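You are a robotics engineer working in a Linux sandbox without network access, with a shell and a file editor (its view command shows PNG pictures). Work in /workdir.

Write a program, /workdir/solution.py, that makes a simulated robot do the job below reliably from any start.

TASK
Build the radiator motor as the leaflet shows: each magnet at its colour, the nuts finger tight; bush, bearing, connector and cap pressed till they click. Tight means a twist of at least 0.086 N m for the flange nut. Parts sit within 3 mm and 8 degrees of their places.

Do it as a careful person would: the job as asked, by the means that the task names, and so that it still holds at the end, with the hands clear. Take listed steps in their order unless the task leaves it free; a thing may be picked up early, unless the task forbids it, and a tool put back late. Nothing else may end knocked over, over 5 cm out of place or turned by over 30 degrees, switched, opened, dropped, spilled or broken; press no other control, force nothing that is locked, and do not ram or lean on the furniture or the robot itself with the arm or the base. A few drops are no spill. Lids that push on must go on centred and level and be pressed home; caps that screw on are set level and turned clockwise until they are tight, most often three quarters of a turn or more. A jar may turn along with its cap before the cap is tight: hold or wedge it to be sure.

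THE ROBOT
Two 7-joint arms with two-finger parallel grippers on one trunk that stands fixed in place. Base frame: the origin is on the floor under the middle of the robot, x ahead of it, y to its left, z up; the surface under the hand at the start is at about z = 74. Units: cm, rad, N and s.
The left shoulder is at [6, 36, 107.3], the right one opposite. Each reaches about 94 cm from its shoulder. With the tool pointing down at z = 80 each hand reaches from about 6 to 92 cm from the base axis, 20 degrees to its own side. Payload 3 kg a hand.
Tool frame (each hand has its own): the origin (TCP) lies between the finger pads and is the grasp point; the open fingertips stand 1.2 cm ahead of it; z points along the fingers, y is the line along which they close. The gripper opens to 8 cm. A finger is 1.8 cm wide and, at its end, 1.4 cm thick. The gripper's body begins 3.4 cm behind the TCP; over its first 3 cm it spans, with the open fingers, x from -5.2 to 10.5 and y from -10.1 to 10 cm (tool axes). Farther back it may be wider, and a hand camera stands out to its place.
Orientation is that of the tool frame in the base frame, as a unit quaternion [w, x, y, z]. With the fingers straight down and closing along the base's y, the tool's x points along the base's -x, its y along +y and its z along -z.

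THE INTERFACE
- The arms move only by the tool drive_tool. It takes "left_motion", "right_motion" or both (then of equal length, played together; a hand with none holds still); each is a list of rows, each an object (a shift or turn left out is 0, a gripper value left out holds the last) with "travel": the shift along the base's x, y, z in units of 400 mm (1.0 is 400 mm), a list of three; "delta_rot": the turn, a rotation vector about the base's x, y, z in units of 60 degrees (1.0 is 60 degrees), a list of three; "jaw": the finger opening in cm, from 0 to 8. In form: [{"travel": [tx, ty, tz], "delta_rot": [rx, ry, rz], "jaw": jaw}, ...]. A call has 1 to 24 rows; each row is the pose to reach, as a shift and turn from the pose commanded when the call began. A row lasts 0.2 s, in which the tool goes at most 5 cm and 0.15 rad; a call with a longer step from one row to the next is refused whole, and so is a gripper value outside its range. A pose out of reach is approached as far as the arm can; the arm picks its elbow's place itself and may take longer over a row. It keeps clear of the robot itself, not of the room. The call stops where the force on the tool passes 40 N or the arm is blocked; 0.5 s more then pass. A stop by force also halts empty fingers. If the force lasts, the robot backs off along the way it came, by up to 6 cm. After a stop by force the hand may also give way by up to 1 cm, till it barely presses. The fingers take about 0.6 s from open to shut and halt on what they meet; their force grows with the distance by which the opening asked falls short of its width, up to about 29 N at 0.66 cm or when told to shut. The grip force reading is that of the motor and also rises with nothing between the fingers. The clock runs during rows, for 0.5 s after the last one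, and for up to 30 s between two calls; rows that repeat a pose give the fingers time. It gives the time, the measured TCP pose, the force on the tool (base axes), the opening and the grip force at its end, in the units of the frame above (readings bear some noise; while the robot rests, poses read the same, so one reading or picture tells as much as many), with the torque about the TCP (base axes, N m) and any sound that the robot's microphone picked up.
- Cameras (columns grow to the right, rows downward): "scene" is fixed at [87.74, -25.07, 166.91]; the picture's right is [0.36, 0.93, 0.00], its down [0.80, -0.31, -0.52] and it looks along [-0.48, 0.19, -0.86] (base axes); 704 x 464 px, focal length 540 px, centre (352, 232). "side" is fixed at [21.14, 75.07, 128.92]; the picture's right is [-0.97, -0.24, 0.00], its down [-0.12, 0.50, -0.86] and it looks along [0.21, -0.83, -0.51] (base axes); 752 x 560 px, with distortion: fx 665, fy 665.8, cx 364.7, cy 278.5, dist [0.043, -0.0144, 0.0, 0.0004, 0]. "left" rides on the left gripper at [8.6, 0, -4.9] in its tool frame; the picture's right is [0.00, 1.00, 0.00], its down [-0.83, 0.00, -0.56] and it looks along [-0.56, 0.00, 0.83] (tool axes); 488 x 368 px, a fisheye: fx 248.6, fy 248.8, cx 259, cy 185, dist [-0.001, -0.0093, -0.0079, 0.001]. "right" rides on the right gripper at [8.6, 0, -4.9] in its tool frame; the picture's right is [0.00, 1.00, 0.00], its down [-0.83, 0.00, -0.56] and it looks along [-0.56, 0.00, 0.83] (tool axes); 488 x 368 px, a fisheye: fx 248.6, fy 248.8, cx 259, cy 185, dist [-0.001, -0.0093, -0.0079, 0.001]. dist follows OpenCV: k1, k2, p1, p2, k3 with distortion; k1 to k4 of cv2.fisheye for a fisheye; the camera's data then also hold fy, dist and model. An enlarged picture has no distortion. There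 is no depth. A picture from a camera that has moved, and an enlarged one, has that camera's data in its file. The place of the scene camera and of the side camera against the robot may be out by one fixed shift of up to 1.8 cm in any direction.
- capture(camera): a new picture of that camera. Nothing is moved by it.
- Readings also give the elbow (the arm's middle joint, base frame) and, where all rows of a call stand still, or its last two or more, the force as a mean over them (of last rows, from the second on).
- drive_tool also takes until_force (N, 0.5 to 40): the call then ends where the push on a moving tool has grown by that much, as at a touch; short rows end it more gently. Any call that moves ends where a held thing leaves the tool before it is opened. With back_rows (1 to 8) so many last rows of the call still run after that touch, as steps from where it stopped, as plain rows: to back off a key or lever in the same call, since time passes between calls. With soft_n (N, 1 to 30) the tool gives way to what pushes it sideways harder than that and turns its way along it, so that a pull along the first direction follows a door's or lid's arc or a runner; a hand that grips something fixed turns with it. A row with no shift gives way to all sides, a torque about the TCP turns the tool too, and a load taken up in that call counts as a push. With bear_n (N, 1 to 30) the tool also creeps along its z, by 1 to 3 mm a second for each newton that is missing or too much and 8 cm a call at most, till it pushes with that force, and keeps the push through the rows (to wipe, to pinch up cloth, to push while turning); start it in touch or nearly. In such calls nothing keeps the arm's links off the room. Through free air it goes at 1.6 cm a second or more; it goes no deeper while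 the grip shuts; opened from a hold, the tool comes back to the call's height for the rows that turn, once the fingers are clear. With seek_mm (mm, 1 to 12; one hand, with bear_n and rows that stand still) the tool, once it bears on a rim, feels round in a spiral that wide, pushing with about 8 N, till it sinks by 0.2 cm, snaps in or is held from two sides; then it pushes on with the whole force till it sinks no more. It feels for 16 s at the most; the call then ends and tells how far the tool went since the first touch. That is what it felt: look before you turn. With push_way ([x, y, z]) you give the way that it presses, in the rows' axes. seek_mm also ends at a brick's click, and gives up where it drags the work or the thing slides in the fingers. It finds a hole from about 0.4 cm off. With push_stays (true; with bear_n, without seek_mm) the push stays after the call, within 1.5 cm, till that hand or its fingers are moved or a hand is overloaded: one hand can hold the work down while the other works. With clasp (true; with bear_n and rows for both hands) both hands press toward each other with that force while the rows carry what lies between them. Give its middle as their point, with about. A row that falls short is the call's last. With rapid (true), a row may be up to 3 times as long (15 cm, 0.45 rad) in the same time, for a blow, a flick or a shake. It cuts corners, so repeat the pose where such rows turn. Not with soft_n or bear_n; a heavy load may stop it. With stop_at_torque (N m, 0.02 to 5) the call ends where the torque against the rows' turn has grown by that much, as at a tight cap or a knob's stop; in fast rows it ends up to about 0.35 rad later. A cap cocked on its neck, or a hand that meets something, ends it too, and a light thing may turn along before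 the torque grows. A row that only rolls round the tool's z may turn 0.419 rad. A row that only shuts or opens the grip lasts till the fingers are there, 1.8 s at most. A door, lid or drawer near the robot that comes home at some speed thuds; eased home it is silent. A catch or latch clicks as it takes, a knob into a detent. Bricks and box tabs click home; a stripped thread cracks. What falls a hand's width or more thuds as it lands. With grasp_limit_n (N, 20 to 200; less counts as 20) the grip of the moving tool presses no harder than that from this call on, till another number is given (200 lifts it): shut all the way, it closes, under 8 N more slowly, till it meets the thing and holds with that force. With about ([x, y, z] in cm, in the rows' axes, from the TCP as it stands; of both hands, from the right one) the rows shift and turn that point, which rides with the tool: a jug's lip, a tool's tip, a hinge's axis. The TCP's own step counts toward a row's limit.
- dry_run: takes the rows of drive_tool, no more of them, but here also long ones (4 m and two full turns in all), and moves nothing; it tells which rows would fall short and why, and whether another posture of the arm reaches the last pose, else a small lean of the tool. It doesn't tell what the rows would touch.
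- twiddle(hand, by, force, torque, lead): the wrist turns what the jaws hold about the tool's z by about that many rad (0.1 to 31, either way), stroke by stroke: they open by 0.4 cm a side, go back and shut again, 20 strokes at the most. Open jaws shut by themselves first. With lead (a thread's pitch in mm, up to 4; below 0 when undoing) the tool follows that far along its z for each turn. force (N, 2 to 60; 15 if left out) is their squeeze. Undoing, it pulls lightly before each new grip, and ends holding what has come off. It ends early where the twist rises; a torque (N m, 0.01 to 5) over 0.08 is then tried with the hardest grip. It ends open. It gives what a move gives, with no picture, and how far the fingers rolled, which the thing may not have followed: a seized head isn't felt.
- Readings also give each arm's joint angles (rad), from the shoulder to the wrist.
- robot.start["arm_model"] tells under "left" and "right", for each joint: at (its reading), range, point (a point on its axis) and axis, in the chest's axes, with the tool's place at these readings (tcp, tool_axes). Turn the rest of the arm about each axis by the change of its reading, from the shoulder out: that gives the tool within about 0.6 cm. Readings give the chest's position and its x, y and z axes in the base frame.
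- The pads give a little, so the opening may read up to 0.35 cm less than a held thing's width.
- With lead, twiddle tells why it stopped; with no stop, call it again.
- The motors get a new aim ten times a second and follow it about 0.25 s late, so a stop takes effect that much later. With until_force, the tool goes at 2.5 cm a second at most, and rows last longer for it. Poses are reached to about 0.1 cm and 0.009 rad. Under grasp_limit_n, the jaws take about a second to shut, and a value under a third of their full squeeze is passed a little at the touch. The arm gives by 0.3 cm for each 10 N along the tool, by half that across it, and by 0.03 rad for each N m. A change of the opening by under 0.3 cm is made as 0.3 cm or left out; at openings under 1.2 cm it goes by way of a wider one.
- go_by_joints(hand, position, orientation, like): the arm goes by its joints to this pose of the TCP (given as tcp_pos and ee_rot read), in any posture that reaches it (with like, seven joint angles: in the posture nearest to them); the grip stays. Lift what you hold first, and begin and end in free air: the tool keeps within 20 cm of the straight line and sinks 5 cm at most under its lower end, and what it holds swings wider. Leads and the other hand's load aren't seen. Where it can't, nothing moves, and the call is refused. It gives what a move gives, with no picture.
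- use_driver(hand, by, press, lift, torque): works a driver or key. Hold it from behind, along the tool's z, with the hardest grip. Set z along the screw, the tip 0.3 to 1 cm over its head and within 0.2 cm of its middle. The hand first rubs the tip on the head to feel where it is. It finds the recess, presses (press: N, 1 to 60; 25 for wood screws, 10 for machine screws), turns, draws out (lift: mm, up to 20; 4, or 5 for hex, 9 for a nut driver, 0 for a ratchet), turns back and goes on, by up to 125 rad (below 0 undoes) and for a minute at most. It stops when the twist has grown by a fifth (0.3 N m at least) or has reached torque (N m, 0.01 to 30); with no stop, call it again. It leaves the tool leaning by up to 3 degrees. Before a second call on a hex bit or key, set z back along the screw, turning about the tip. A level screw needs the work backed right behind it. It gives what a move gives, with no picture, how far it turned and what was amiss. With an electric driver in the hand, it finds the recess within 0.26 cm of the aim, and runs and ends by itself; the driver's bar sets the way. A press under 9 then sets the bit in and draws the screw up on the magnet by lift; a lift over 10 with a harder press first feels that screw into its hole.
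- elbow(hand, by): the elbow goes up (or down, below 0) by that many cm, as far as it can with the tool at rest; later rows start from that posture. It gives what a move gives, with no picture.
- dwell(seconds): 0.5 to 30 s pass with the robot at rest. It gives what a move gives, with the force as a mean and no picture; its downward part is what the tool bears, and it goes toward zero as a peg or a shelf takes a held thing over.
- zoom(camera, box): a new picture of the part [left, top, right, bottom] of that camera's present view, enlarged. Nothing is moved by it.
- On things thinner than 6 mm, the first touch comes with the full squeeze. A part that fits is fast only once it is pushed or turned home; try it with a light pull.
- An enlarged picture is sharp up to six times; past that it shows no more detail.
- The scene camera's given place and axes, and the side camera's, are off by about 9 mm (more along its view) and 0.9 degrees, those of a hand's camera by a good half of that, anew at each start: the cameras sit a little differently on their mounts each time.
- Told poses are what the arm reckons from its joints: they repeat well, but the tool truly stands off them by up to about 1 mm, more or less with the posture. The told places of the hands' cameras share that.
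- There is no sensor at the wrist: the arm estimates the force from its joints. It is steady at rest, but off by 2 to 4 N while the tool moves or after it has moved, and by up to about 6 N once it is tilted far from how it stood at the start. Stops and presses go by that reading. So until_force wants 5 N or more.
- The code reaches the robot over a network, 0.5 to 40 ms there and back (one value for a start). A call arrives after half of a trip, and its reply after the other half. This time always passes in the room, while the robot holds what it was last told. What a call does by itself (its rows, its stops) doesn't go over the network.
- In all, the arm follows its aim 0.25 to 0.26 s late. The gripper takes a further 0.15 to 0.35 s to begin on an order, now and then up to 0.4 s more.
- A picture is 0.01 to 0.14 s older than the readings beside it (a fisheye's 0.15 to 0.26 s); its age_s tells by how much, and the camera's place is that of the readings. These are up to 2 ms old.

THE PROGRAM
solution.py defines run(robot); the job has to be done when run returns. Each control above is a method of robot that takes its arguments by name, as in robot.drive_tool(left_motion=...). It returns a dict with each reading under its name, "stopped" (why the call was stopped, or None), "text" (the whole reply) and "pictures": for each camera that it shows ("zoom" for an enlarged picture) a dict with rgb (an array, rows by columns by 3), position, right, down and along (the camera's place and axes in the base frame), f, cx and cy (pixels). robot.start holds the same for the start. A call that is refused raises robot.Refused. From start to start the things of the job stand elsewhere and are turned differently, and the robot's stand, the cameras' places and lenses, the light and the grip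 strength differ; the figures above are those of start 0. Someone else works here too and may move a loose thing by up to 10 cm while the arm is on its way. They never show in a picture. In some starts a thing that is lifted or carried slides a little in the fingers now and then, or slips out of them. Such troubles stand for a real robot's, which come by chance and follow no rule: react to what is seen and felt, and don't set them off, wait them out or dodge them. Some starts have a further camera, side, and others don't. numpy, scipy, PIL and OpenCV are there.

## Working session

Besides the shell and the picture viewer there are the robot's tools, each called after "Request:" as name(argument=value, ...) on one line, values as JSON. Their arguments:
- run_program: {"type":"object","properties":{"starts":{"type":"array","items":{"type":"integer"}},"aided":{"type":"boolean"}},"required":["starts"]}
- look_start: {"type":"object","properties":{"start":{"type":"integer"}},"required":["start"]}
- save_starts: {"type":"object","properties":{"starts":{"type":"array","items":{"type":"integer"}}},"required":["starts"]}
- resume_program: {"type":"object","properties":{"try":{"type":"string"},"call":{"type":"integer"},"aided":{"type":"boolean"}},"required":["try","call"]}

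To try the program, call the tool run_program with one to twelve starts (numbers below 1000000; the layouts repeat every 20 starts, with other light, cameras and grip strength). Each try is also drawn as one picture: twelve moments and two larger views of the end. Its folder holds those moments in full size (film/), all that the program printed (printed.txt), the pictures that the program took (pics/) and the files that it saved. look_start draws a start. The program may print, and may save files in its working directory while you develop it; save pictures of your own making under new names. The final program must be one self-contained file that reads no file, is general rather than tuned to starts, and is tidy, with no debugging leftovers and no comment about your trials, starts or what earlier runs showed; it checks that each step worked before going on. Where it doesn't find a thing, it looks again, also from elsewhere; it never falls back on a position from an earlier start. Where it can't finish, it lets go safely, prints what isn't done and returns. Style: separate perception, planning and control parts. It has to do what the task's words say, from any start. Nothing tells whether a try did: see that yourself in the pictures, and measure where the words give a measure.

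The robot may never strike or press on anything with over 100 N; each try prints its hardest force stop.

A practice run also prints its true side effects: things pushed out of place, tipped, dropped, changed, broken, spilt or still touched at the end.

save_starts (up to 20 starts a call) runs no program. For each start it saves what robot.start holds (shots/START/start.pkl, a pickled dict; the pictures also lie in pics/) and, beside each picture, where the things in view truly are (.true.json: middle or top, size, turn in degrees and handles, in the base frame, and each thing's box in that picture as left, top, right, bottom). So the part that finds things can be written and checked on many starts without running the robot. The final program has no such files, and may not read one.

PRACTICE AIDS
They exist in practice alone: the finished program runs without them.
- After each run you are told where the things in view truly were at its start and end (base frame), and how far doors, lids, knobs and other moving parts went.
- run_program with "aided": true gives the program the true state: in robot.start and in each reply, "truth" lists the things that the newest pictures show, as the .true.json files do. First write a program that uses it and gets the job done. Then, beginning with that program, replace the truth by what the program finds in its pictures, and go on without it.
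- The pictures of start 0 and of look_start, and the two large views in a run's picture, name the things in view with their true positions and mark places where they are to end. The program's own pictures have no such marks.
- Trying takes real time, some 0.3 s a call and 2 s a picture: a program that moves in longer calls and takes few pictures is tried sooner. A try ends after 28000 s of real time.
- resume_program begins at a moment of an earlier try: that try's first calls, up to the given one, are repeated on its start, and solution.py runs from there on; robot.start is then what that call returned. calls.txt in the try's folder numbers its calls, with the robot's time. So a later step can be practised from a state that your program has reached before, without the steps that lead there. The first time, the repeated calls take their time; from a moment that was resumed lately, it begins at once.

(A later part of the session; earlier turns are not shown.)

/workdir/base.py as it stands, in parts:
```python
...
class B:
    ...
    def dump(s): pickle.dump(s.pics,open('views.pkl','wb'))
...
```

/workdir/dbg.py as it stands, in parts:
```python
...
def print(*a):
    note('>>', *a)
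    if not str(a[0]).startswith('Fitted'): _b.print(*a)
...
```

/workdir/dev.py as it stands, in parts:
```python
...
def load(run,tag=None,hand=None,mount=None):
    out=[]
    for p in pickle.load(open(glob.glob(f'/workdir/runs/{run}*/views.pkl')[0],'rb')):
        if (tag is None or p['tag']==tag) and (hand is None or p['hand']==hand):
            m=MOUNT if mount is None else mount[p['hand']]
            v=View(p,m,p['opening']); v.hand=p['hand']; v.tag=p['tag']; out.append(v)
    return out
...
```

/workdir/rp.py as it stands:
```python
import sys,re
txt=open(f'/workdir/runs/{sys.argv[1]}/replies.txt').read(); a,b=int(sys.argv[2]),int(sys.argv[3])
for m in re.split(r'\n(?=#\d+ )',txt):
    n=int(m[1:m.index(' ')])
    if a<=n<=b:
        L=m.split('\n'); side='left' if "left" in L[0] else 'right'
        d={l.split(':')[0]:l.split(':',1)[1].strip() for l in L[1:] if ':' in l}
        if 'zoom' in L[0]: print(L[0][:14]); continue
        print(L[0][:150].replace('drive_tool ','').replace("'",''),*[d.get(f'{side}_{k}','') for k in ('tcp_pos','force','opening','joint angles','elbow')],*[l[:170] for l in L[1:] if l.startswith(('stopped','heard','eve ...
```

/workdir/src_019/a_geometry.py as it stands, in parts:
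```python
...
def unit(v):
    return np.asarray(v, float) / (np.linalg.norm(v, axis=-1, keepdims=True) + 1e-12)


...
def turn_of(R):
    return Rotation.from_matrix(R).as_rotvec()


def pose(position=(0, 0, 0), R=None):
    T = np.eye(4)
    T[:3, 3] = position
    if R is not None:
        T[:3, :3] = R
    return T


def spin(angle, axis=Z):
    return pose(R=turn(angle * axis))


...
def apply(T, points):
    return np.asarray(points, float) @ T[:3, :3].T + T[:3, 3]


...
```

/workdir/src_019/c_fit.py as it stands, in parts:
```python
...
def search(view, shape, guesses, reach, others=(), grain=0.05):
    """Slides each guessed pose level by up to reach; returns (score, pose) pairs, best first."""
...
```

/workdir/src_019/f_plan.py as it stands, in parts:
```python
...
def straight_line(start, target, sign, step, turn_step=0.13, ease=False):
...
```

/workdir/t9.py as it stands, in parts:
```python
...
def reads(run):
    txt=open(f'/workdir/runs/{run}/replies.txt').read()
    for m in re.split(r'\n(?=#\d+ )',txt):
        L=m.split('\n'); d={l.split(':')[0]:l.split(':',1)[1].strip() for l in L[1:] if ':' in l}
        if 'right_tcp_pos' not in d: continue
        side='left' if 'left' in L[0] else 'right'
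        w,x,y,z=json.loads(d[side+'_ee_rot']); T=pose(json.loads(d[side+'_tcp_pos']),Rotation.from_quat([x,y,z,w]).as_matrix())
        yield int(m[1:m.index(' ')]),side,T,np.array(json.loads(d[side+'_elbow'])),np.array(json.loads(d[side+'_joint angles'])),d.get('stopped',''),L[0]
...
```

```bash
cd /workdir && cat t9.py | head -30; python3 - <<'E'
import pickle,numpy as np
np.set_printoptions(suppress=True,precision=3,linewidth=200)
s=pickle.load(open('shots/10/start.pkl','rb'))
for k,v in s['arm_model']['right'].items(): print(k,np.array(v).tolist())
print(s['chest position'],s['chest axes'])
E
python3 rp.py 019_start52 783 790 | cut -c1-330
```

```text
from dev import *
import json
def reads(run):
    txt=open(f'/workdir/runs/{run}/replies.txt').read()
    for m in re.split(r'\n(?=#\d+ )',txt):
        L=m.split('\n'); d={l.split(':')[0]:l.split(':',1)[1].strip() for l in L[1:] if ':' in l}
        if 'right_tcp_pos' not in d: continue
        side='left' if 'left' in L[0] else 'right'
        w,x,y,z=json.loads(d[side+'_ee_rot']); T=pose(json.loads(d[side+'_tcp_pos']),Rotation.from_quat([x,y,z,w]).as_matrix())
        yield int(m[1:m.index(' ')]),side,T,np.array(json.loads(d[side+'_elbow'])),np.array(json.loads(d[side+'_joint angles'])),d.get('stopped',''),L[0]
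if __name__=='__main__':
  for run in sys.argv[1:]:
    print(run); last=None
    for n,side,T,e,q,st,head in reads(run):
        if side!='right' or 'zoom' in head: continue
        W=wrist(T,-1)[:3,3]-SHOULDERS[-1]; aside=(e-SHOULDERS[-1])@unit(np.cross(Z,W))
        if (e[1]<-41 or 'blocked' in st) and (last is None or np.linalg.norm(e-last)>2.5 or 'blocked' in st):
            print(n,T[:3,3].round(),(wrist_angles(T,-1)/DEG).round(),'span',np.linalg.norm(W).round(1),'aside',aside.round(1),e,q.round(2),'BLOCK'*('blocked' in st))
        last=e
at [0.1323, -0.14626, 0.10158, 2.24188, 0.01763, 1.04528, 0.22462]
range [[-2.86234, 2.86234], [-1.72788, 1.72788], [-2.86234, 2.86234], [0.10472, 3.03687], [-2.86234, 2.86234], [-0.57596, 3.12414], [-3.64774, 2.07694]]
point [[6.0, -36.0, 0.0], [6.0, -36.0, 0.0], [1.43, -36.61, 31.26], [9.37, -34.71, 32.46], [45.76, -26.26, 20.34], [45.76, -26.26, 20.34], [54.34, -24.3, 9.64]]
axis [[0.0, 0.0, 1.0], [-0.132, 0.9913, 0.0], [-0.1445, -0.0192, 0.9893], [-0.2308, 0.9729, -0.0148], [0.8435, 0.1924, -0.5016], [-0.2222, 0.975, 0.0005], [0.0, 0.0005, -1.0]]
slides [False, False, False, False, False, False, False]
tcp [54.34, -24.29, -0.36]
tool_axes [[-1.0, 0.0006, 0.0], [0.0006, 1.0, 0.0005], [0.0, 0.0005, -1.0]]
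[0.01, 0.0, 107.32] [[1.0, 0.0, 0.0], [0.0, 1.0, 0.0], [0.0, 0.0, 1.0]]
#783 dry_run {right_motion: (1, [-4.19, -1.49, -10.66], None)}      every row is in reach
#784 dry_run {right_motion: (3, [-2.95, -1.12, -10.14], None)}      every row is in reach
#785 {right_motion: (11, [0.25, 1.01, -0.3], 3.515625264444435)} [47.69, -27.11, 86.93] [-1.7, 1.3, -1.1] 3.51 [0.456, 0.051, -0.34, 2.662, -1.606, 0.204, 2.03] [15.58, -34.39, 138.51]
#786 {right_motion: (8, [-5.97, -1.94, -7.3], 3.515625264444435)} [42.93, -28.52, 83.6] [-1.9, 0.7, -2.1] 3.51 [-1.412, 0.578, 1.449, 2.8, -1.977, 0.754, 2.075] [17.01, -52.6, 133.2] stops so far: 1 stopped in row 5 (right hand): the arm was blocked; the commanded pose is now the measured one
#787 dry_run {right_motion: (1, [4.5, 0.59, 3.65], None)}      every row is in reach
#788 {right_motion: (8, [4.79, 1.61, 3.3], None)} [43.02, -28.52, 83.67] [-2.4, 0.6, -2.6] 3.51 [-1.414, 0.576, 1.454, 2.8, -1.972, 0.754, 2.073] [16.91, -52.5, 133.32] stops so far: 2 stopped in row 2 (right hand): the arm was blocked (forearm on something outside); the commanded pose is now the measured one
#789 dry_run {right_motion: (1, [16.09, 13.61, 2.83], None)}      every row is in reach
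#790 {right_motion: (8, [4.73, 1.59, 3.23], None)} [43.04, -28.46, 83.81] [-2.5, 0.6, -3.0] 3.51 [-1.421, 0.574, 1.464, 2.801, -1.963, 0.752, 2.07] [16.8, -52.52, 133.32] stops so far: 3 stopped in row 2 (right hand): the arm was blocked; the commanded pose is now the measured one
```

```bash
cd /workdir && cat > t11.py <<'E'
from t9 import *
M={s:{k:np.array(v,float) for k,v in pickle.load(open('shots/10/start.pkl','rb'))['arm_model'][s].items()} for s in ('left','right')}
def fk(m,q):
    T=pose(107.3*Z); P=[];A=[]
    for p,a,d in zip(m['point'],m['axis'],q-m['at']):
        P.append(apply(T,p)); A.append(T[:3,:3]@unit(a)); T=T@pose(p)@spin(d,unit(a))@pose(-p)
    E=T@pose(m['tcp'],m['tool_axes'].T); P=np.array(P);A=np.array(A)
    return E,P,np.vstack([np.cross(A,E[:3,3]-P).T,A.T])
def sim(m,q,poses,w=np.ones(7),pull=0,rest=None):
    q=q.copy(); lo,hi=m['range'].T
    for T in poses:
        for it in range(2):
            E,P,J=fk(m,q); e=np.r_[(T-E)[:3,3],turn_of(T[:3,:3]@E[:3,:3].T)]
            Jp=(J/w).T@np.linalg.inv((J/w)@J.T)
            dq=Jp@e
            if pull: dq+=(np.eye(7)-Jp@J)@(pull*(rest-q))
            q=np.clip(q+dq,lo,hi)
    return q
if __name__=='__main__':
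    data=[]
    for run in ('019_start50','019_start52','019_start59'):
        last={}
        for n,side,T,e,q,st,head in reads(run):
            if side in last and 'drive_tool' in head and not st:
                T0,e0,q0=last[side]; sg=1 if side=='left' else -1
                k=int(re.search(r"\((\d+),",head).group(1))
                if np.linalg.norm((T-T0)[:3,3])>6 or np.linalg.norm(turn_of(T[:3,:3]@T0[:3,:3].T))>0.3: data.append((run,n,side,sg,T0,q0,T,q,e0,e,k))
            last[side]=(T,e,q)
    print(len(data)); pickle.dump(data,open('cache/moves.pkl','wb'))
    errs=[]
    for run,n,side,sg,T0,q0,T,q,e0,e,k in data[::3]:
        m=M[side]; qs=sim(m,q0,straight_line(T0,T,sg,3,0.1)); es=fk(m,qs)[1][3]
        errs.append(np.linalg.norm(es-e))
        if len(errs)%6==0: print(n,side,k,(q-q0).round(2),(qs-q).round(2),round(errs[-1],1))
    print(np.percentile(errs,[50,75,90,97,100]))
E
python3 t11.py
```

```text
626
42 right 12 [-0.16 -0.36  0.08  0.07 -0.18  0.76 -1.02] [ 0.01 -0.   -0.01  0.    0.   -0.   -0.  ] 0.1
126 left 12 [ 0.53  0.64  0.35 -0.09  0.1  -0.05 -0.26] [ 0.03 -0.   -0.03 -0.   -0.    0.   -0.  ] 0.0
218 left 23 [ 0.16 -0.33 -0.36  0.34 -0.34  0.44  2.51] [ 0.05 -0.   -0.05  0.   -0.01 -0.    0.  ] 0.2
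303 left 24 [ 0.23  0.45  0.18 -0.56 -0.24  0.14 -2.32] [ 0.  0. -0. -0. -0.  0. -0.] 0.0
390 left 8 [ 0.02  0.05  0.17 -0.11  0.52  0.38  0.13] [-0.01  0.    0.01  0.   -0.   -0.    0.  ] 0.1
449 right 7 [-0.28  0.06  0.19 -0.11  1.13  0.07 -1.13] [ 0.02  0.   -0.02 -0.    0.01  0.   -0.  ] 0.1
522 right 24 [-0.56 -0.99 -0.25  0.66  0.05  0.33  2.06] [ 0.  0.  0. -0. -0.  0. -0.] 0.1
585 left 13 [ 0.5   0.94  0.42 -0.53 -0.28  0.13  0.03] [-0.02  0.    0.02 -0.   -0.01  0.    0.  ] 0.2
652 right 7 [ 0.1   0.38 -0.03 -0.58 -0.14  0.22  0.14] [ 0.  0. -0. -0. -0.  0.  0.] 0.0
729 right 6 [-0.36 -0.44  0.54  0.1   0.84  0.25 -0.62] [-0.08 -0.01  0.08 -0.    0.02  0.   -0.01] 0.3
864 right 5 [-0.07 -0.32  0.16  0.06  0.48  0.08 -0.37] [-0.04 -0.    0.04  0.    0.   -0.   -0.  ] 0.1
967 left 16 [ 0.28  0.    0.24 -0.18 -1.02 -0.07 -0.52] [ 0.01  0.   -0.01  0.    0.   -0.   -0.  ] 0.0
33 right 20 [ 0.34 -0.03 -0.28  0.16  0.25 -0.17  2.26] [ 0. -0. -0. -0.  0.  0. -0.] 0.1
96 right 8 [ 0.03  0.28 -0.04  0.04 -0.05 -0.31 -0.01] [ 0.  0. -0. -0.  0.  0. -0.] 0.1
170 left 9 [ 0.17  0.59  0.18 -0.07 -0.14 -0.03 -0.04] [-0.01 -0.    0.01 -0.    0.   -0.   -0.  ] 0.1
269 right 12 [ 0.35  1.25  0.21 -1.21 -0.26  0.41 -0.42] [ 0.01 -0.   -0.01 -0.    0.01 -0.   -0.  ] 0.1
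351 right 7 [ 0.17 -0.26 -0.04  0.48 -0.22 -0.67  0.24] [ 0.01  0.   -0.   -0.   -0.    0.    0.  ] 0.1
427 right 7 [ 0.17 -0.26 -0.03  0.46 -0.24 -0.67  0.27] [ 0.    0.   -0.01  0.    0.   -0.   -0.  ] 0.1
501 right 8 [ 0.21 -0.04  0.19  0.06 -0.07 -0.03  0.06] [ 0.01  0.   -0.01 -0.    0.    0.   -0.  ] 0.0
598 right 11 [ 0.37  0.47  0.24 -0.66  0.05  0.18 -0.29] [-0.06  0.    0.06 -0.   -0.03  0.    0.02] 0.6
718 right 7 [-0.08 -0.26 -0.08  0.41  0.17 -0.6  -0.25] [ 0.   -0.   -0.01  0.   -0.   -0.   -0.  ] 0.0
815 left 9 [ 0.03 -0.49 -0.    0.3  -0.23 -0.26 -0.35] [ 0.  0.  0. -0. -0.  0.  0.] 0.0
879 right 8 [ 0.25 -0.3  -0.34 -0.1  -0.03  0.37 -0.16] [-0.01  0.   -0.01 -0.   -0.05  0.    0.03] 0.1
11 left 14 [-0.17  0.16  0.17 -0.28 -0.22  0.24 -1.45] [-0.02  0.    0.02 -0.   -0.01  0.    0.01] 0.3
77 left 9 [-0.18 -0.5  -0.16  0.37  0.09 -0.34  0.13] [ 0.  0. -0. -0.  0.  0. -0.] 0.1
156 left 6 [-0.02  0.23  0.   -0.08 -0.07 -0.08  0.16] [ 0.01  0.   -0.01  0.    0.   -0.01 -0.  ] 0.2
251 right 14 [ 0.5   0.4   0.41 -0.45 -0.36  0.14  0.39] [ 0.01 -0.   -0.01 -0.    0.   -0.   -0.  ] 0.0
327 right 9 [ 0.24 -0.06  0.15  0.12 -0.04 -0.04  0.18] [-0.    0.    0.01 -0.   -0.    0.    0.  ] 0.1
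429 right 5 [ 0.02  0.18 -0.04 -0.02 -0.12 -0.15  0.09] [ 0.02 -0.   -0.02  0.    0.02 -0.   -0.02] 0.3
523 left 17 [ 0.43  0.36  0.26 -0.5  -0.53  0.24 -0.65] [-0.02  0.01  0.02 -0.   -0.02  0.    0.01] 0.3
641 right 5 [-0.05 -0.19 -0.16  0.32  0.38 -0.55 -0.55] [-0. -0.  0. -0.  0. -0. -0.] 0.1
746 right 8 [ 0.34  0.15  0.25 -0.11  0.3   0.01 -0.04] [ 0.04 -0.   -0.04  0.   -0.   -0.    0.  ] 0.1
816 left 4 [ 0.15  0.17 -0.   -0.06 -0.38  0.41  0.37] [ 0.02 -0.01 -0.02 -0.    0.01 -0.01 -0.  ] 0.3
866 left 6 [ 0.03  0.57 -0.05 -0.1   0.01 -0.46 -0.28] [-0.   -0.    0.    0.   -0.01  0.    0.01] 0.1
[0.102 0.223 0.385 0.935 2.311]
```

```bash
cd /workdir && python3 rp.py 019_start50 1 997 | grep -i "stopped in\|heard" | grep -v "snap" | cut -c1-380 | grep -iv "push has grown\|touch" | head; echo; sed -n '/red magnet/,$p' runs/019_start55/notes.txt | grep -n "stand up\|blocked\|top\|two" | sed -n 3,16p | cut -c1-220
```

```text
#15 {left_motion: (15, [0.0, 0.0, -2.4], None), until_force: 6} [42.06, 8.03, 80.56] [-1.3, 0.3, 0.5] 0.0 [0.661, 0.293, -0.002, 2.532, 0.007, 0.314, 0.651] [19.41, 25.46, 135.2] stopped in row 11 (left hand): the force on the tool changed by as much as was asked; the commanded pose now lies on the row's line, as far along as the tool got
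#37 {right_motion: (15, [0.0, 0.0, -2.4], None), until_force: 6} [41.98, 8.13, 80.48] [0.7, 1.8, 1.0] 0.0 [0.984, 0.51, -0.091, 2.135, 0.086, 0.504, 0.827] [19.1, -17.6, 130.91] stopped in row 13 (right hand): the force on the tool changed by as much as was asked; the commanded pose now lies on the row's line, as far along as the tool got
#114 {right_motion: (7, [0.0, 0.0, -0.82], None), until_force: 8} [46.99, 8.05, 77.14] [-0.5, 1.5, 0.2] 1.85 [0.634, 0.66, 0.18, 1.984, -0.218, 0.517, -0.599] [25.9, -19.58, 127.3] stopped in row 7 (right hand): the force on the tool changed by as much as was asked; the commanded pose now lies on the row's line, as far along as the tool got
#237 {left_motion: (6, [0.03, -0.01, -1.4], None), until_force: 7} [37.16, 20.93, 78.0] [-1.0, -0.1, 2.0] 0.53 [0.407, 0.234, -0.003, 2.707, 1.044, 0.489, -2.69] [20.09, 29.99, 136.09] stopped in row 6 (left hand): the force on the tool changed by as much as was asked; the commanded pose now lies on the row's line, as far along as the tool got
#286 {left_motion: (7, [0.02, -0.1, -1.52], None), until_force: 7} [38.78, 31.29, 78.14] [-1.6, 0.9, 0.1] 0.49 [0.096, 0.195, 0.009, 2.782, -0.983, 0.335, -0.513] [20.21, 34.61, 136.69] stopped in row 7 (left hand): the force on the tool changed by as much as was asked; the commanded pose now lies on the row's line, as far along as the tool got
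#349 {right_motion: (16, [-7.0, -46.11, 17.05], 8.0)} [41.2, -29.53, 100.57] [-1.0, 3.4, -0.7] 7.99 [0.445, -0.522, -0.272, 2.751, -0.173, 0.906, 0.031] [-1.01, -41.81, 138.69] stops so far: 1 stopped in row 13 (right hand): the arm was blocked; the commanded pose is now the measured one
#470 {right_motion: (16, [-6.94, -48.59, 17.02], 8.0)} [40.95, -31.03, 101.26] [-0.6, 0.8, 0.4] 7.99 [0.335, -0.543, -0.199, 2.752, -0.12, 0.93, 0.012] [-2.3, -40.6, 138.5] stops so far: 2 stopped in row 14 (right hand): the arm was blocked; the commanded pose is now the measured one
#566 {right_motion: (8, [-3.75, -4.57, 17.5], 8.0)} [42.06, -35.36, 94.01] [0.3, 3.9, -0.8] 7.99 [0.634, -0.248, -0.606, 2.63, -0.215, 0.997, 0.014] [7.82, -40.5, 139.59] stops so far: 3 stopped in row 5 (right hand): the arm was blocked (forearm on something outside); the commanded pose is now the measured one
#736 {right_motion: (11, [0.0, 0.0, -1.2], None), until_force: 8} [50.85, 12.73, 83.21] [-0.8, 4.7, 2.0] 1.12 [0.363, 0.742, 0.517, 1.74, -0.48, 0.789, -0.463] [29.5, -22.71, 125.68] stops so far: 3 stopped in row 10 (right hand): the force on the tool changed by as much as was asked; the commanded pose now lies on the row's line, as far along as the tool got
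#782 {right_motion: (10, [0.0, 0.0, -1.16], None), until_force: 8} [42.38, 4.18, 83.19] [1.7, 1.3, 1.5] 1.12 [0.637, 0.394, 0.187, 2.246, -0.145, 0.513, -0.632] [20.9, -23.1, 133.39] stops so far: 3 stopped in row 6 (right hand): the force on the tool changed by as much as was asked; the commanded pose now lies on the row's line, as far along as the tool got

31:[156 v41] top red magnet [41.59 42.67 74.99  0.    0.   70.32] 0
32:[160 v42] two red magnet [41.22 42.8  74.98  0.    0.   75.47] [ 0.    0.4  -0.01  0.    0.    5.16] 0.84
42:[181 v47] top red magnet [ 32.91  16.44  74.53 -47.73  68.89  39.91] 82
43:[183 v47] stand up -9.02 2.88 [-32.14  -7.92   8.4 ] [40.47 17.59 76.5 ] [-60.  -0.   0.]
44:[186 v48] two red magnet [ 32.93  16.45  74.35 -45.53  66.02  41.43] [ 0.18  0.03 -0.    0.33 -3.62  0.63] 0.72
45:[188 v48] blocked [ 0.02  0.08 -0.14] [ 0.9 -0.8  0.7]
48:[194 v50] top red magnet [ 32.88  16.47  74.51 -47.66  68.97  39.97] 82
49:[196 v50] stand up -9.12 2.88 [-32.17  -7.92   8.38] [40.47 17.59 76.51] [-60.  -0.   0.]
50:[199 v51] two red magnet [ 32.91  16.47  74.36 -45.51  66.08  41.43] [ 0.15  0.   -0.01  0.31 -3.61  0.56] 0.72
51:[201 v51] blocked [ 0.03 -0.04 -0.15] [ 0.  -0.7  0. ]
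54:[207 v53] top red magnet [ 32.91  16.47  74.52 -47.65  68.89  39.95] 82
55:[209 v53] stand up -8.88 2.88 [-31.01  -0.     8.36] [39.89 18.58 76.55] [-60.  -0.   0.]
56:[212 v54] two red magnet [ 32.93  16.47  74.35 -45.51  66.15  41.47] [ 0.17  0.02 -0.01  0.29 -3.5   0.67] 0.73
57:[214 v54] blocked [ 0.06 -0.   -0.14] [-1.3 -0.3  2.9]
```

```bash
cd /workdir && cat vv.py; cat rp.py; python3 - <<'E'
import json
for t in json.load(open('shots/15/pics/000_scene.true.json')) if isinstance(json.load(open('shots/15/pics/000_scene.true.json')),list) else json.load(open('shots/15/pics/000_scene.true.json')).get('things',[]):
    if 'magnet' in str(t.get('name')): print(t)
E
```

```text
import sys
from dev import *
run=sys.argv[1]; V=loadv(run); idx=[i for a in sys.argv[4:] for i in (range(int(a.split('-')[0]),int(a.split('-')[1])+1) if '-' in a else [int(a)])] or range(len(V))
ims=[]
for i in idx:
    if i>=len(V): continue
    im=draw(V[i],[]); cv2.putText(im,f'{i} {V[i].tag}',(5,28),0,1,(0,255,255),2); ims.append(im)
mont(ims,int(sys.argv[2]),size=int(sys.argv[3]))
import sys,re
txt=open(f'/workdir/runs/{sys.argv[1]}/replies.txt').read(); a,b=int(sys.argv[2]),int(sys.argv[3])
for m in re.split(r'\n(?=#\d+ )',txt):
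    n=int(m[1:m.index(' ')])
    if a<=n<=b:
        L=m.split('\n'); side='left' if "left" in L[0] else 'right'
        d={l.split(':')[0]:l.split(':',1)[1].strip() for l in L[1:] if ':' in l}
        if 'zoom' in L[0]: print(L[0][:14]); continue
        print(L[0][:150].replace('drive_tool ','').replace("'",''),*[d.get(f'{side}_{k}','') for k in ('tcp_pos','force','opening','joint angles','elbow')],*[l[:170] for l in L[1:] if l.startswith(('stopped','heard','every','stops')) or 'short' in l])
{'name': 'red field magnet', 'centre': [41.0, 42.4, 76.3], 'size': [1.3, 5.5, 2.9], 'yaw': 76.0, 'tilt': 0, 'foot_top_z': [74.9, 77.8], 'box': [216, 177, 242, 202]}
{'name': 'blue field magnet', 'centre': [40.6, 32.5, 76.3], 'size': [1.3, 5.5, 2.9], 'yaw': -90.0, 'tilt': 0, 'foot_top_z': [74.9, 77.8], 'box': [261, 201, 280, 230]}
{'name': 'red field magnet', 'centre': [33.5, 17.6, 75.0], 'size': [1.3, 5.5, 2.9], 'yaw': 18.0, 'tilt': 78, 'foot_top_z': [73.6, 76.4], 'box': [306, 278, 340, 306]}
{'name': 'blue field magnet', 'centre': [31.9, 27.1, 75.4], 'size': [1.3, 5.5, 2.9], 'yaw': 9.0, 'tilt': 0, 'foot_top_z': [74.0, 76.9], 'box': [257, 266, 287, 281]}
```

```bash
cd /workdir && python3 rp.py 019_start55 184 189 | cut -c1-330; grep -n "^stopped" runs/019_start50/replies.txt | grep -v "as much as was asked\|twist\|blocked" | cut -c1-250; cat runs/019_start50/printed.txt | tail -3 | cut -c1-200; python3 vv.py 019_start55 2 488 47 48
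```

```text
#184 {left_motion: (7, [0.84, -0.59, -0.13], 4.0)} [36.98, 13.64, 86.96] [-1.1, -0.8, 0.4] 4.0 [0.415, -0.077, 0.185, 2.836, -0.496, 0.286, 0.518] [10.49, 32.3, 139.41]
#185 {left_motion: (8, [-3.82, 3.3, -7.61], 4.0)} [33.19, 16.98, 79.31] [-0.4, -1.1, 2.0] 4.0 [0.314, 0.176, 0.112, 2.796, -1.466, 0.147, 1.323] [18.69, 30.9, 137.0]
#186 zoom {'ca
#187 {left_motion: (4, [0.29, -0.12, -1.96], 3.6799999999999997)} [33.48, 16.81, 77.35] [0.2, -1.5, 1.5] 3.7 [0.353, 0.255, 0.117, 2.738, -1.562, 0.229, 1.463] [20.6, 29.61, 135.79]
#188 {left_motion: (4, [0.33, 0.22, -1.52], None), until_force: 8} [33.81, 17.09, 75.98] [0.9, -0.8, 0.7] 3.68 [0.351, 0.312, 0.106, 2.7, -1.658, 0.229, 1.546] [22.21, 29.21, 134.79] stopped in row 4 (left hand): the force on the tool changed by as much as was asked; the commanded pose now lies on the row's line, as far along as
#189 {left_motion: (4, [-0.75, -0.45, 3.24], None)} [33.03, 16.59, 79.19] [0.6, -0.9, 0.5] 3.7 [0.349, 0.169, 0.14, 2.793, -1.417, 0.229, 1.335] [18.2, 30.29, 137.12]
13548:stopped in row 2 (right hand): the force on the tool passed its limit at 60 N (the readings are from after the stop); the commanded pose is now the measured one
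The plate has to be taken again: the right arm was stopped: stopped in row 13 (right hand): the arm was blocked; the commanded pose is now the measured one.
The brush has to be taken again: the right arm was stopped: stopped in row 14 (right hand): the arm was blocked; the commanded pose is now the measured one.
A patch of the bench was left out: the right arm was stopped: stopped in row 5 (right hand): the arm was blocked (forearm on something outside); the commanded pose is now the measured one.
```

View /workdir/pics/v.png

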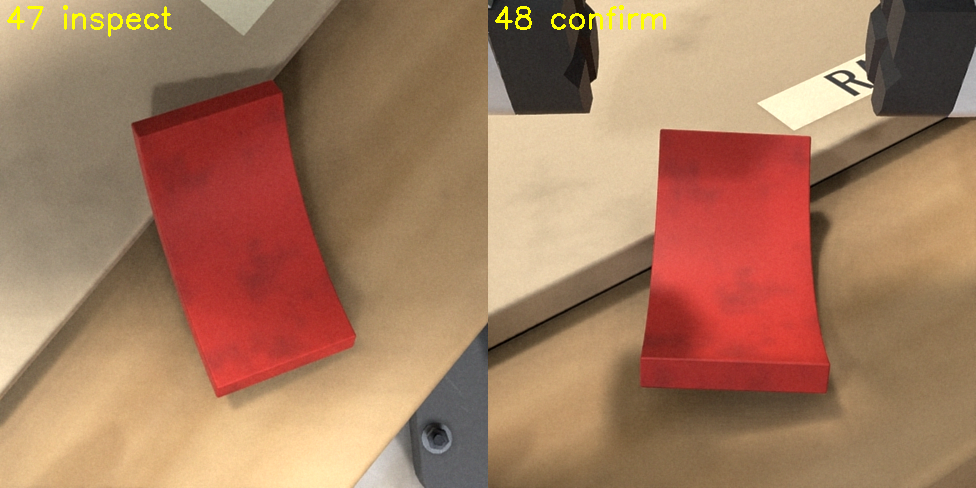

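```bash
cd /workdir && n=$(head -13548 runs/019_start50/replies.txt | grep '^#' | tail -1 | cut -d' ' -f1 | tr -d '#'); echo $n; python3 rp.py 019_start50 $((n-8)) $((n+5)) | cut -c1-260; sed -n '/Fitted: cap/,$p' runs/019_start50/notes.txt | grep -v "elbow\|found" | cut -c1-200 | head -40
```

```text
856
#848 dry_run {right_motion: (1, [-3.31, -2.77, -10.44], None)}      every row is in reach
#849 dry_run {right_motion: (2, [0.27, 7.91, -10.39], None)}      every row is in reach
#850 {right_motion: (4, [-1.46, -1.9, -0.0], 2.01)} [33.22, -24.07, 86.89] [0.1, 4.0, -3.0] 1.98 [0.524, -0.183, -0.117, 2.861, -0.035, 0.742, -0.012] [8.47, -35.71, 139.88] stops so far: 3
#851 go_by_joints {hand: right, position: [33.22, -24.07, 86.89], orientation: [-0.136, -0.222, 0.965, -0.027], like: [-0.2125595662396184,  [33.23, -24.05, 86.88] [-0.8, 1.9, -0.4] 1.98 [-0.182, -0.218, 0.644, 2.854, 0.199, 0.757, -0.185] [6.51, -31.0, 139.6]
#852 {right_motion: (7, [-1.01, -0.42, -7.12], 2.01)} [32.18, -24.47, 79.8] [-0.9, 1.8, -0.5] 1.98 [-0.255, 0.089, 0.63, 2.878, -0.155, 0.476, 0.075] [16.3, -33.71, 138.21] stops so far: 3
#853 zoom {'ca
#854 {right_motion: (4, [-0.5, -0.25, -2.19], 2.01)} [31.69, -24.75, 77.56] [-0.5, 4.0, -0.4] 1.98 [-0.215, 0.192, 0.534, 2.869, -0.346, 0.407, 0.201] [19.59, -34.7, 137.0] stops so far: 3
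#855 {right_motion: (4, [-0.32, -0.13, -1.15], None), until_force: 8} [31.39, -24.87, 76.39] [-0.4, 3.0, 0.2] 1.98 [-0.176, 0.241, 0.469, 2.862, -0.433, 0.374, 0.264] [21.1, -34.89, 136.2] stops so far: 3
#856 {right_motion: (2, [0.0, 0.0, 0.0], 0.010000000000000009)} [31.38, -24.87, 76.43] [-0.3, 5.0, 0.8] 1.12 [-0.178, 0.239, 0.473, 2.864, -0.429, 0.374, 0.262] [21.12, -34.89, 136.31] stops so far: 4, the hardest at 60 N stopped in row 2 (right hand): the for
#857 {right_motion: (8, [1.78, 0.8, 10.8], None)} [33.12, -24.0, 87.3] [-0.8, 2.5, -1.8] 1.12 [-0.182, -0.241, 0.654, 2.857, 0.202, 0.771, -0.188] [5.69, -30.8, 139.5] stops so far: 4, the hardest at 60 N
#858 {right_motion: (12, [1.82, 9.77, -0.07], None)} [34.98, -14.28, 87.22] [-0.6, 2.1, 0.6] 1.09 [-0.058, -0.08, 0.775, 2.721, -0.248, 0.679, -0.649] [9.71, -30.41, 139.32] stops so far: 4, the hardest at 60 N
#859 {right_motion: (6, [-0.04, 0.05, -9.27], None)} [34.9, -14.26, 77.9] [-1.7, 3.1, 1.2] 1.09 [-0.04, 0.335, 0.634, 2.635, -0.867, 0.576, -0.171] [22.8, -31.8, 135.0] stops so far: 4, the hardest at 60 N
#860 {right_motion: (7, [0.04, 0.03, -1.45], None), until_force: 7} [34.97, -14.18, 76.56] [-2.8, 2.8, 3.7] 1.09 [-0.01, 0.387, 0.592, 2.611, -0.93, 0.569, -0.122] [24.32, -31.61, 133.99] stops so far: 4, the hardest at 60 N
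#861 {right_motion: (2, [0.0, 0.0, 0.0], 2.01)} [34.96, -14.18, 76.56] [-1.8, 3.5, 0.7] 2.01 [-0.01, 0.387, 0.592, 2.611, -0.93, 0.569, -0.122] [24.32, -31.61, 133.99] stops so far: 4, the hardest at 60 N
[941 v200] >> Fitted: cap.
[947 v202] top connector [ 34.69  10.4   75.55 -86.08  55.15  88.39] 89
[949 v202] stand up 0.82 1.97 [-64.69 -28.    -0.45] [37.36 20.89 77.06] [60. 52.  0.]
[952 v203] two connector [ 34.71  10.39  75.56 -87.28  55.43  87.52] [-0.01 -0.01 -0.02 -0.11  1.15 -0.34] 0.72
[957 v203] at grasp [-0.03 -0.05  0.12] [-1.  -0.8  2.7] [-64.76 -29.14  -0.06]
[958 v203] shut 1.91 45.3 [-0.5 -1.   2.9]
[962 v203] put down [-0.04 -0.03 -0.01] [-0.9 -2.4  1.9]
[969 v205] top connector [37.04 20.29 74.9   0.    0.   60.61] 0
[973 v206] two connector [37.02 20.29 74.91  0.    0.   60.44] [-0.01  0.02  0.01  0.    0.   -0.17] 0.75
[978 v206] at grasp [0.07 0.04 0.05] [-1.7  1.8  2.2] [-119.56   -0.      0.  ]
[979 v206] shut 1.91 44.5 [-1.9  1.6  2.1]
[983 v207] held [-0.02  0.02  0.03] [ 0.43 -0.3   0.25] 0.76
[984 v208] motor [-0.03 -0.05  0.02 -0.06  0.23  0.06] 0.48
[989 v208] down 0 [ 0.03 -0.05  0.53] [-2.8 -0.3  1.8] 1.91
[990 v208] press 12 [ 0.05 -0.01  0.43] [-4.1 -0.2 10.7] 0
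[991 v208] press 21 [ 0.06 -0.04 -0.03] [-4.3  0.1 18.7] 1
[995 v209] motor [-0.01 -0.07  0.04 -0.11  0.09  0.06] 0.47
[995 v209] CHECK connector [ 0.03 -0.02 -0.04 -1.3  -1.59  0.91] 0.65
[995 v209] >> Fitted: connector.
[996 v209] cpu 267 t 2333.3
```

```bash
cd /workdir && grep -n "^\[8[4-7]" runs/019_start50/notes.txt | grep -v elbow | cut -c1-200; python3 vv.py 019_start50 3 420 187 188 189
```

```text
26:[85 v38] found plate [49.2 23.7 75.8] t0 0.58;
325:[841 v184] twiddle 0.15 0.02 [ 0.08 -0.06  1.64] ['hardest press of base, trunk or arm so far: 34 N', 'stops so far: 3', 'fingers rolled: 2.007', 'strokes: 3']
326:[843 v185] motor [ 0.07 -0.07  0.11 -0.09  0.29 -0.01] 0.62
327:[843 v185] CHECK nut [  0.02   0.04   0.01   1.62  -0.38 -12.88] 0.53
328:[843 v185] >> Fitted: nut.
329:[847 v187] found nut [ 31.6 -24.7  75.3] t0 0.66;
330:[847 v187] top nut [ 31.57 -24.7   74.89   0.     0.    25.92] 0
331:[849 v187] stand up 2.32 1.21 [25.92 16.   -0.  ] [ 34.88 -14.16  76.51] [90. 16.  0.]
333:[853 v188] two nut [ 31.58 -24.68  74.91   0.     0.    26.52] [0.02 0.02 0.01 0.   0.   0.6 ] 0.75
334:[855 v188] at grasp [-0.03 -0.    0.01] [-0.4  3.   0.2] [26.52 16.   -0.  ]
335:[856 v188] shut 1.12 44.9 [-0.3  5.   0.8]
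336:[860 v188] put down [0.03 0.05 0.11] [-2.8  2.8  3.7]
337:[867 v190] found nut [ 34.8 -13.9  75.3] t0 0.64;
338:[867 v190] top nut [ 34.84 -13.86  74.89   0.     0.    29.84] 0
339:[871 v191] two nut [ 34.86 -13.84  74.92   0.     0.    29.34] [ 0.02  0.01  0.02  0.    0.   -0.5 ] 0.74
340:[876 v191] at grasp [0.06 0.01 0.01] [-1.4  1.8  0.3] [89.34 -0.    0.  ]
341:[877 v191] shut 1.12 45.0 [-1.3  1.6  0.3]
```

View /workdir/pics/v.png

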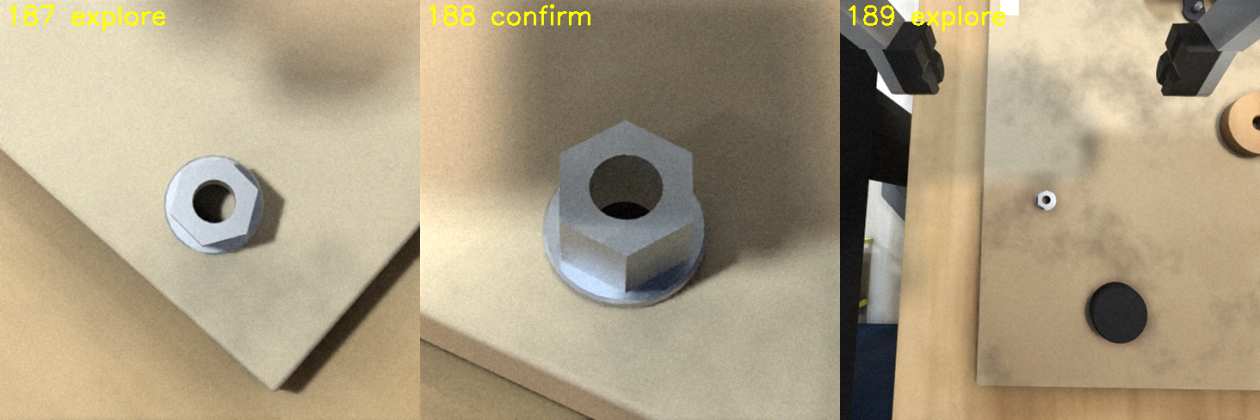

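```bash
cd /workdir && sed -n 1,100p src/a_geometry.py | grep -n "def \|^import\|^from\|^[A-Z]" ; grep -n "def distance" -A12 src/a_geometry.py | head -50; cat ed.py
```

```text
3:Units are cm, rad, N and s; poses are 4x4 matrices. The file has five parts:
6:import collections
7:import copy
8:import functools
9:import itertools
10:import re
12:import cv2
13:import numpy as np
14:from scipy import ndimage
15:from scipy.optimize import least_squares
16:from scipy.spatial.transform import Rotation
22:X, Y, Z = np.eye(3)
23:DEG = np.pi / 180
26:def vec(*values):
30:def unit(v):
34:def turn(rotvec):
38:def turn_of(R):
42:def pose(position=(0, 0, 0), R=None):
50:def spin(angle, axis=Z):
54:def inverse(T):
58:def apply(T, points):
62:def shifted(T, shift):
66:def nudged(T, x):
71:def angle_between(a, b):
75:def turn_between(a, b):
83:def heading(v):
87:def bearing(angle):
91:def wrap(angle, period=2 * np.pi):
95:def flat_distance(a, b):
99:def depth_below(R, points):
139:    def distance(self, points):
140-        """How far each point is outside at least; negative inside."""
141-        gap = (points @ self.normals.T - self.offsets).max(1)
142-        if self.radii is None:
143-            return gap
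144-        r = np.linalg.norm(points[:, :2] - self.centre, axis=1)
145-        return np.maximum(gap, np.maximum(r - self.radii[1], self.radii[0] - r))
146-
147-
148-def segment(a, b):
149-    a, b = np.array(a, float), np.array(b, float)
150-    return np.linalg.norm(b - a), lambda s: a + s[:, None] * (b - a)
151-
--
211:    def distance(self, points):
212-        return np.min([solid.distance(points) for solid in self.solids], axis=0)
213-
214-
215-class Shape(Body):
216-    """Solids and painted lines, with the edges sampled for fitting to pictures."""
217-
218-    def __init__(self, solids, lines=(), spacing=0.1):
219-        super().__init__(solids)
220-        self.spacing = spacing
221-        points, tangents, drawn = [], [], []
222-        for owner, curves in [(s, s.curves) for s in solids] + [(None, lines)]:
223-            for length, curve in curves:
def sub(f,a,b,n=1):
    f='/workdir/src/'+f if '/' not in f else f
    s=open(f).read(); assert s.count(a)>=1,(f,a); open(f,'w').write(s.replace(a,b,n))
def cut(f,a,b,new):
    f='/workdir/src/'+f if '/' not in f else f
    s=open(f).read(); i=s.index(a); j=s.index(b,i) if b else len(s); open(f,'w').write(s[:i]+new+s[j:])
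```

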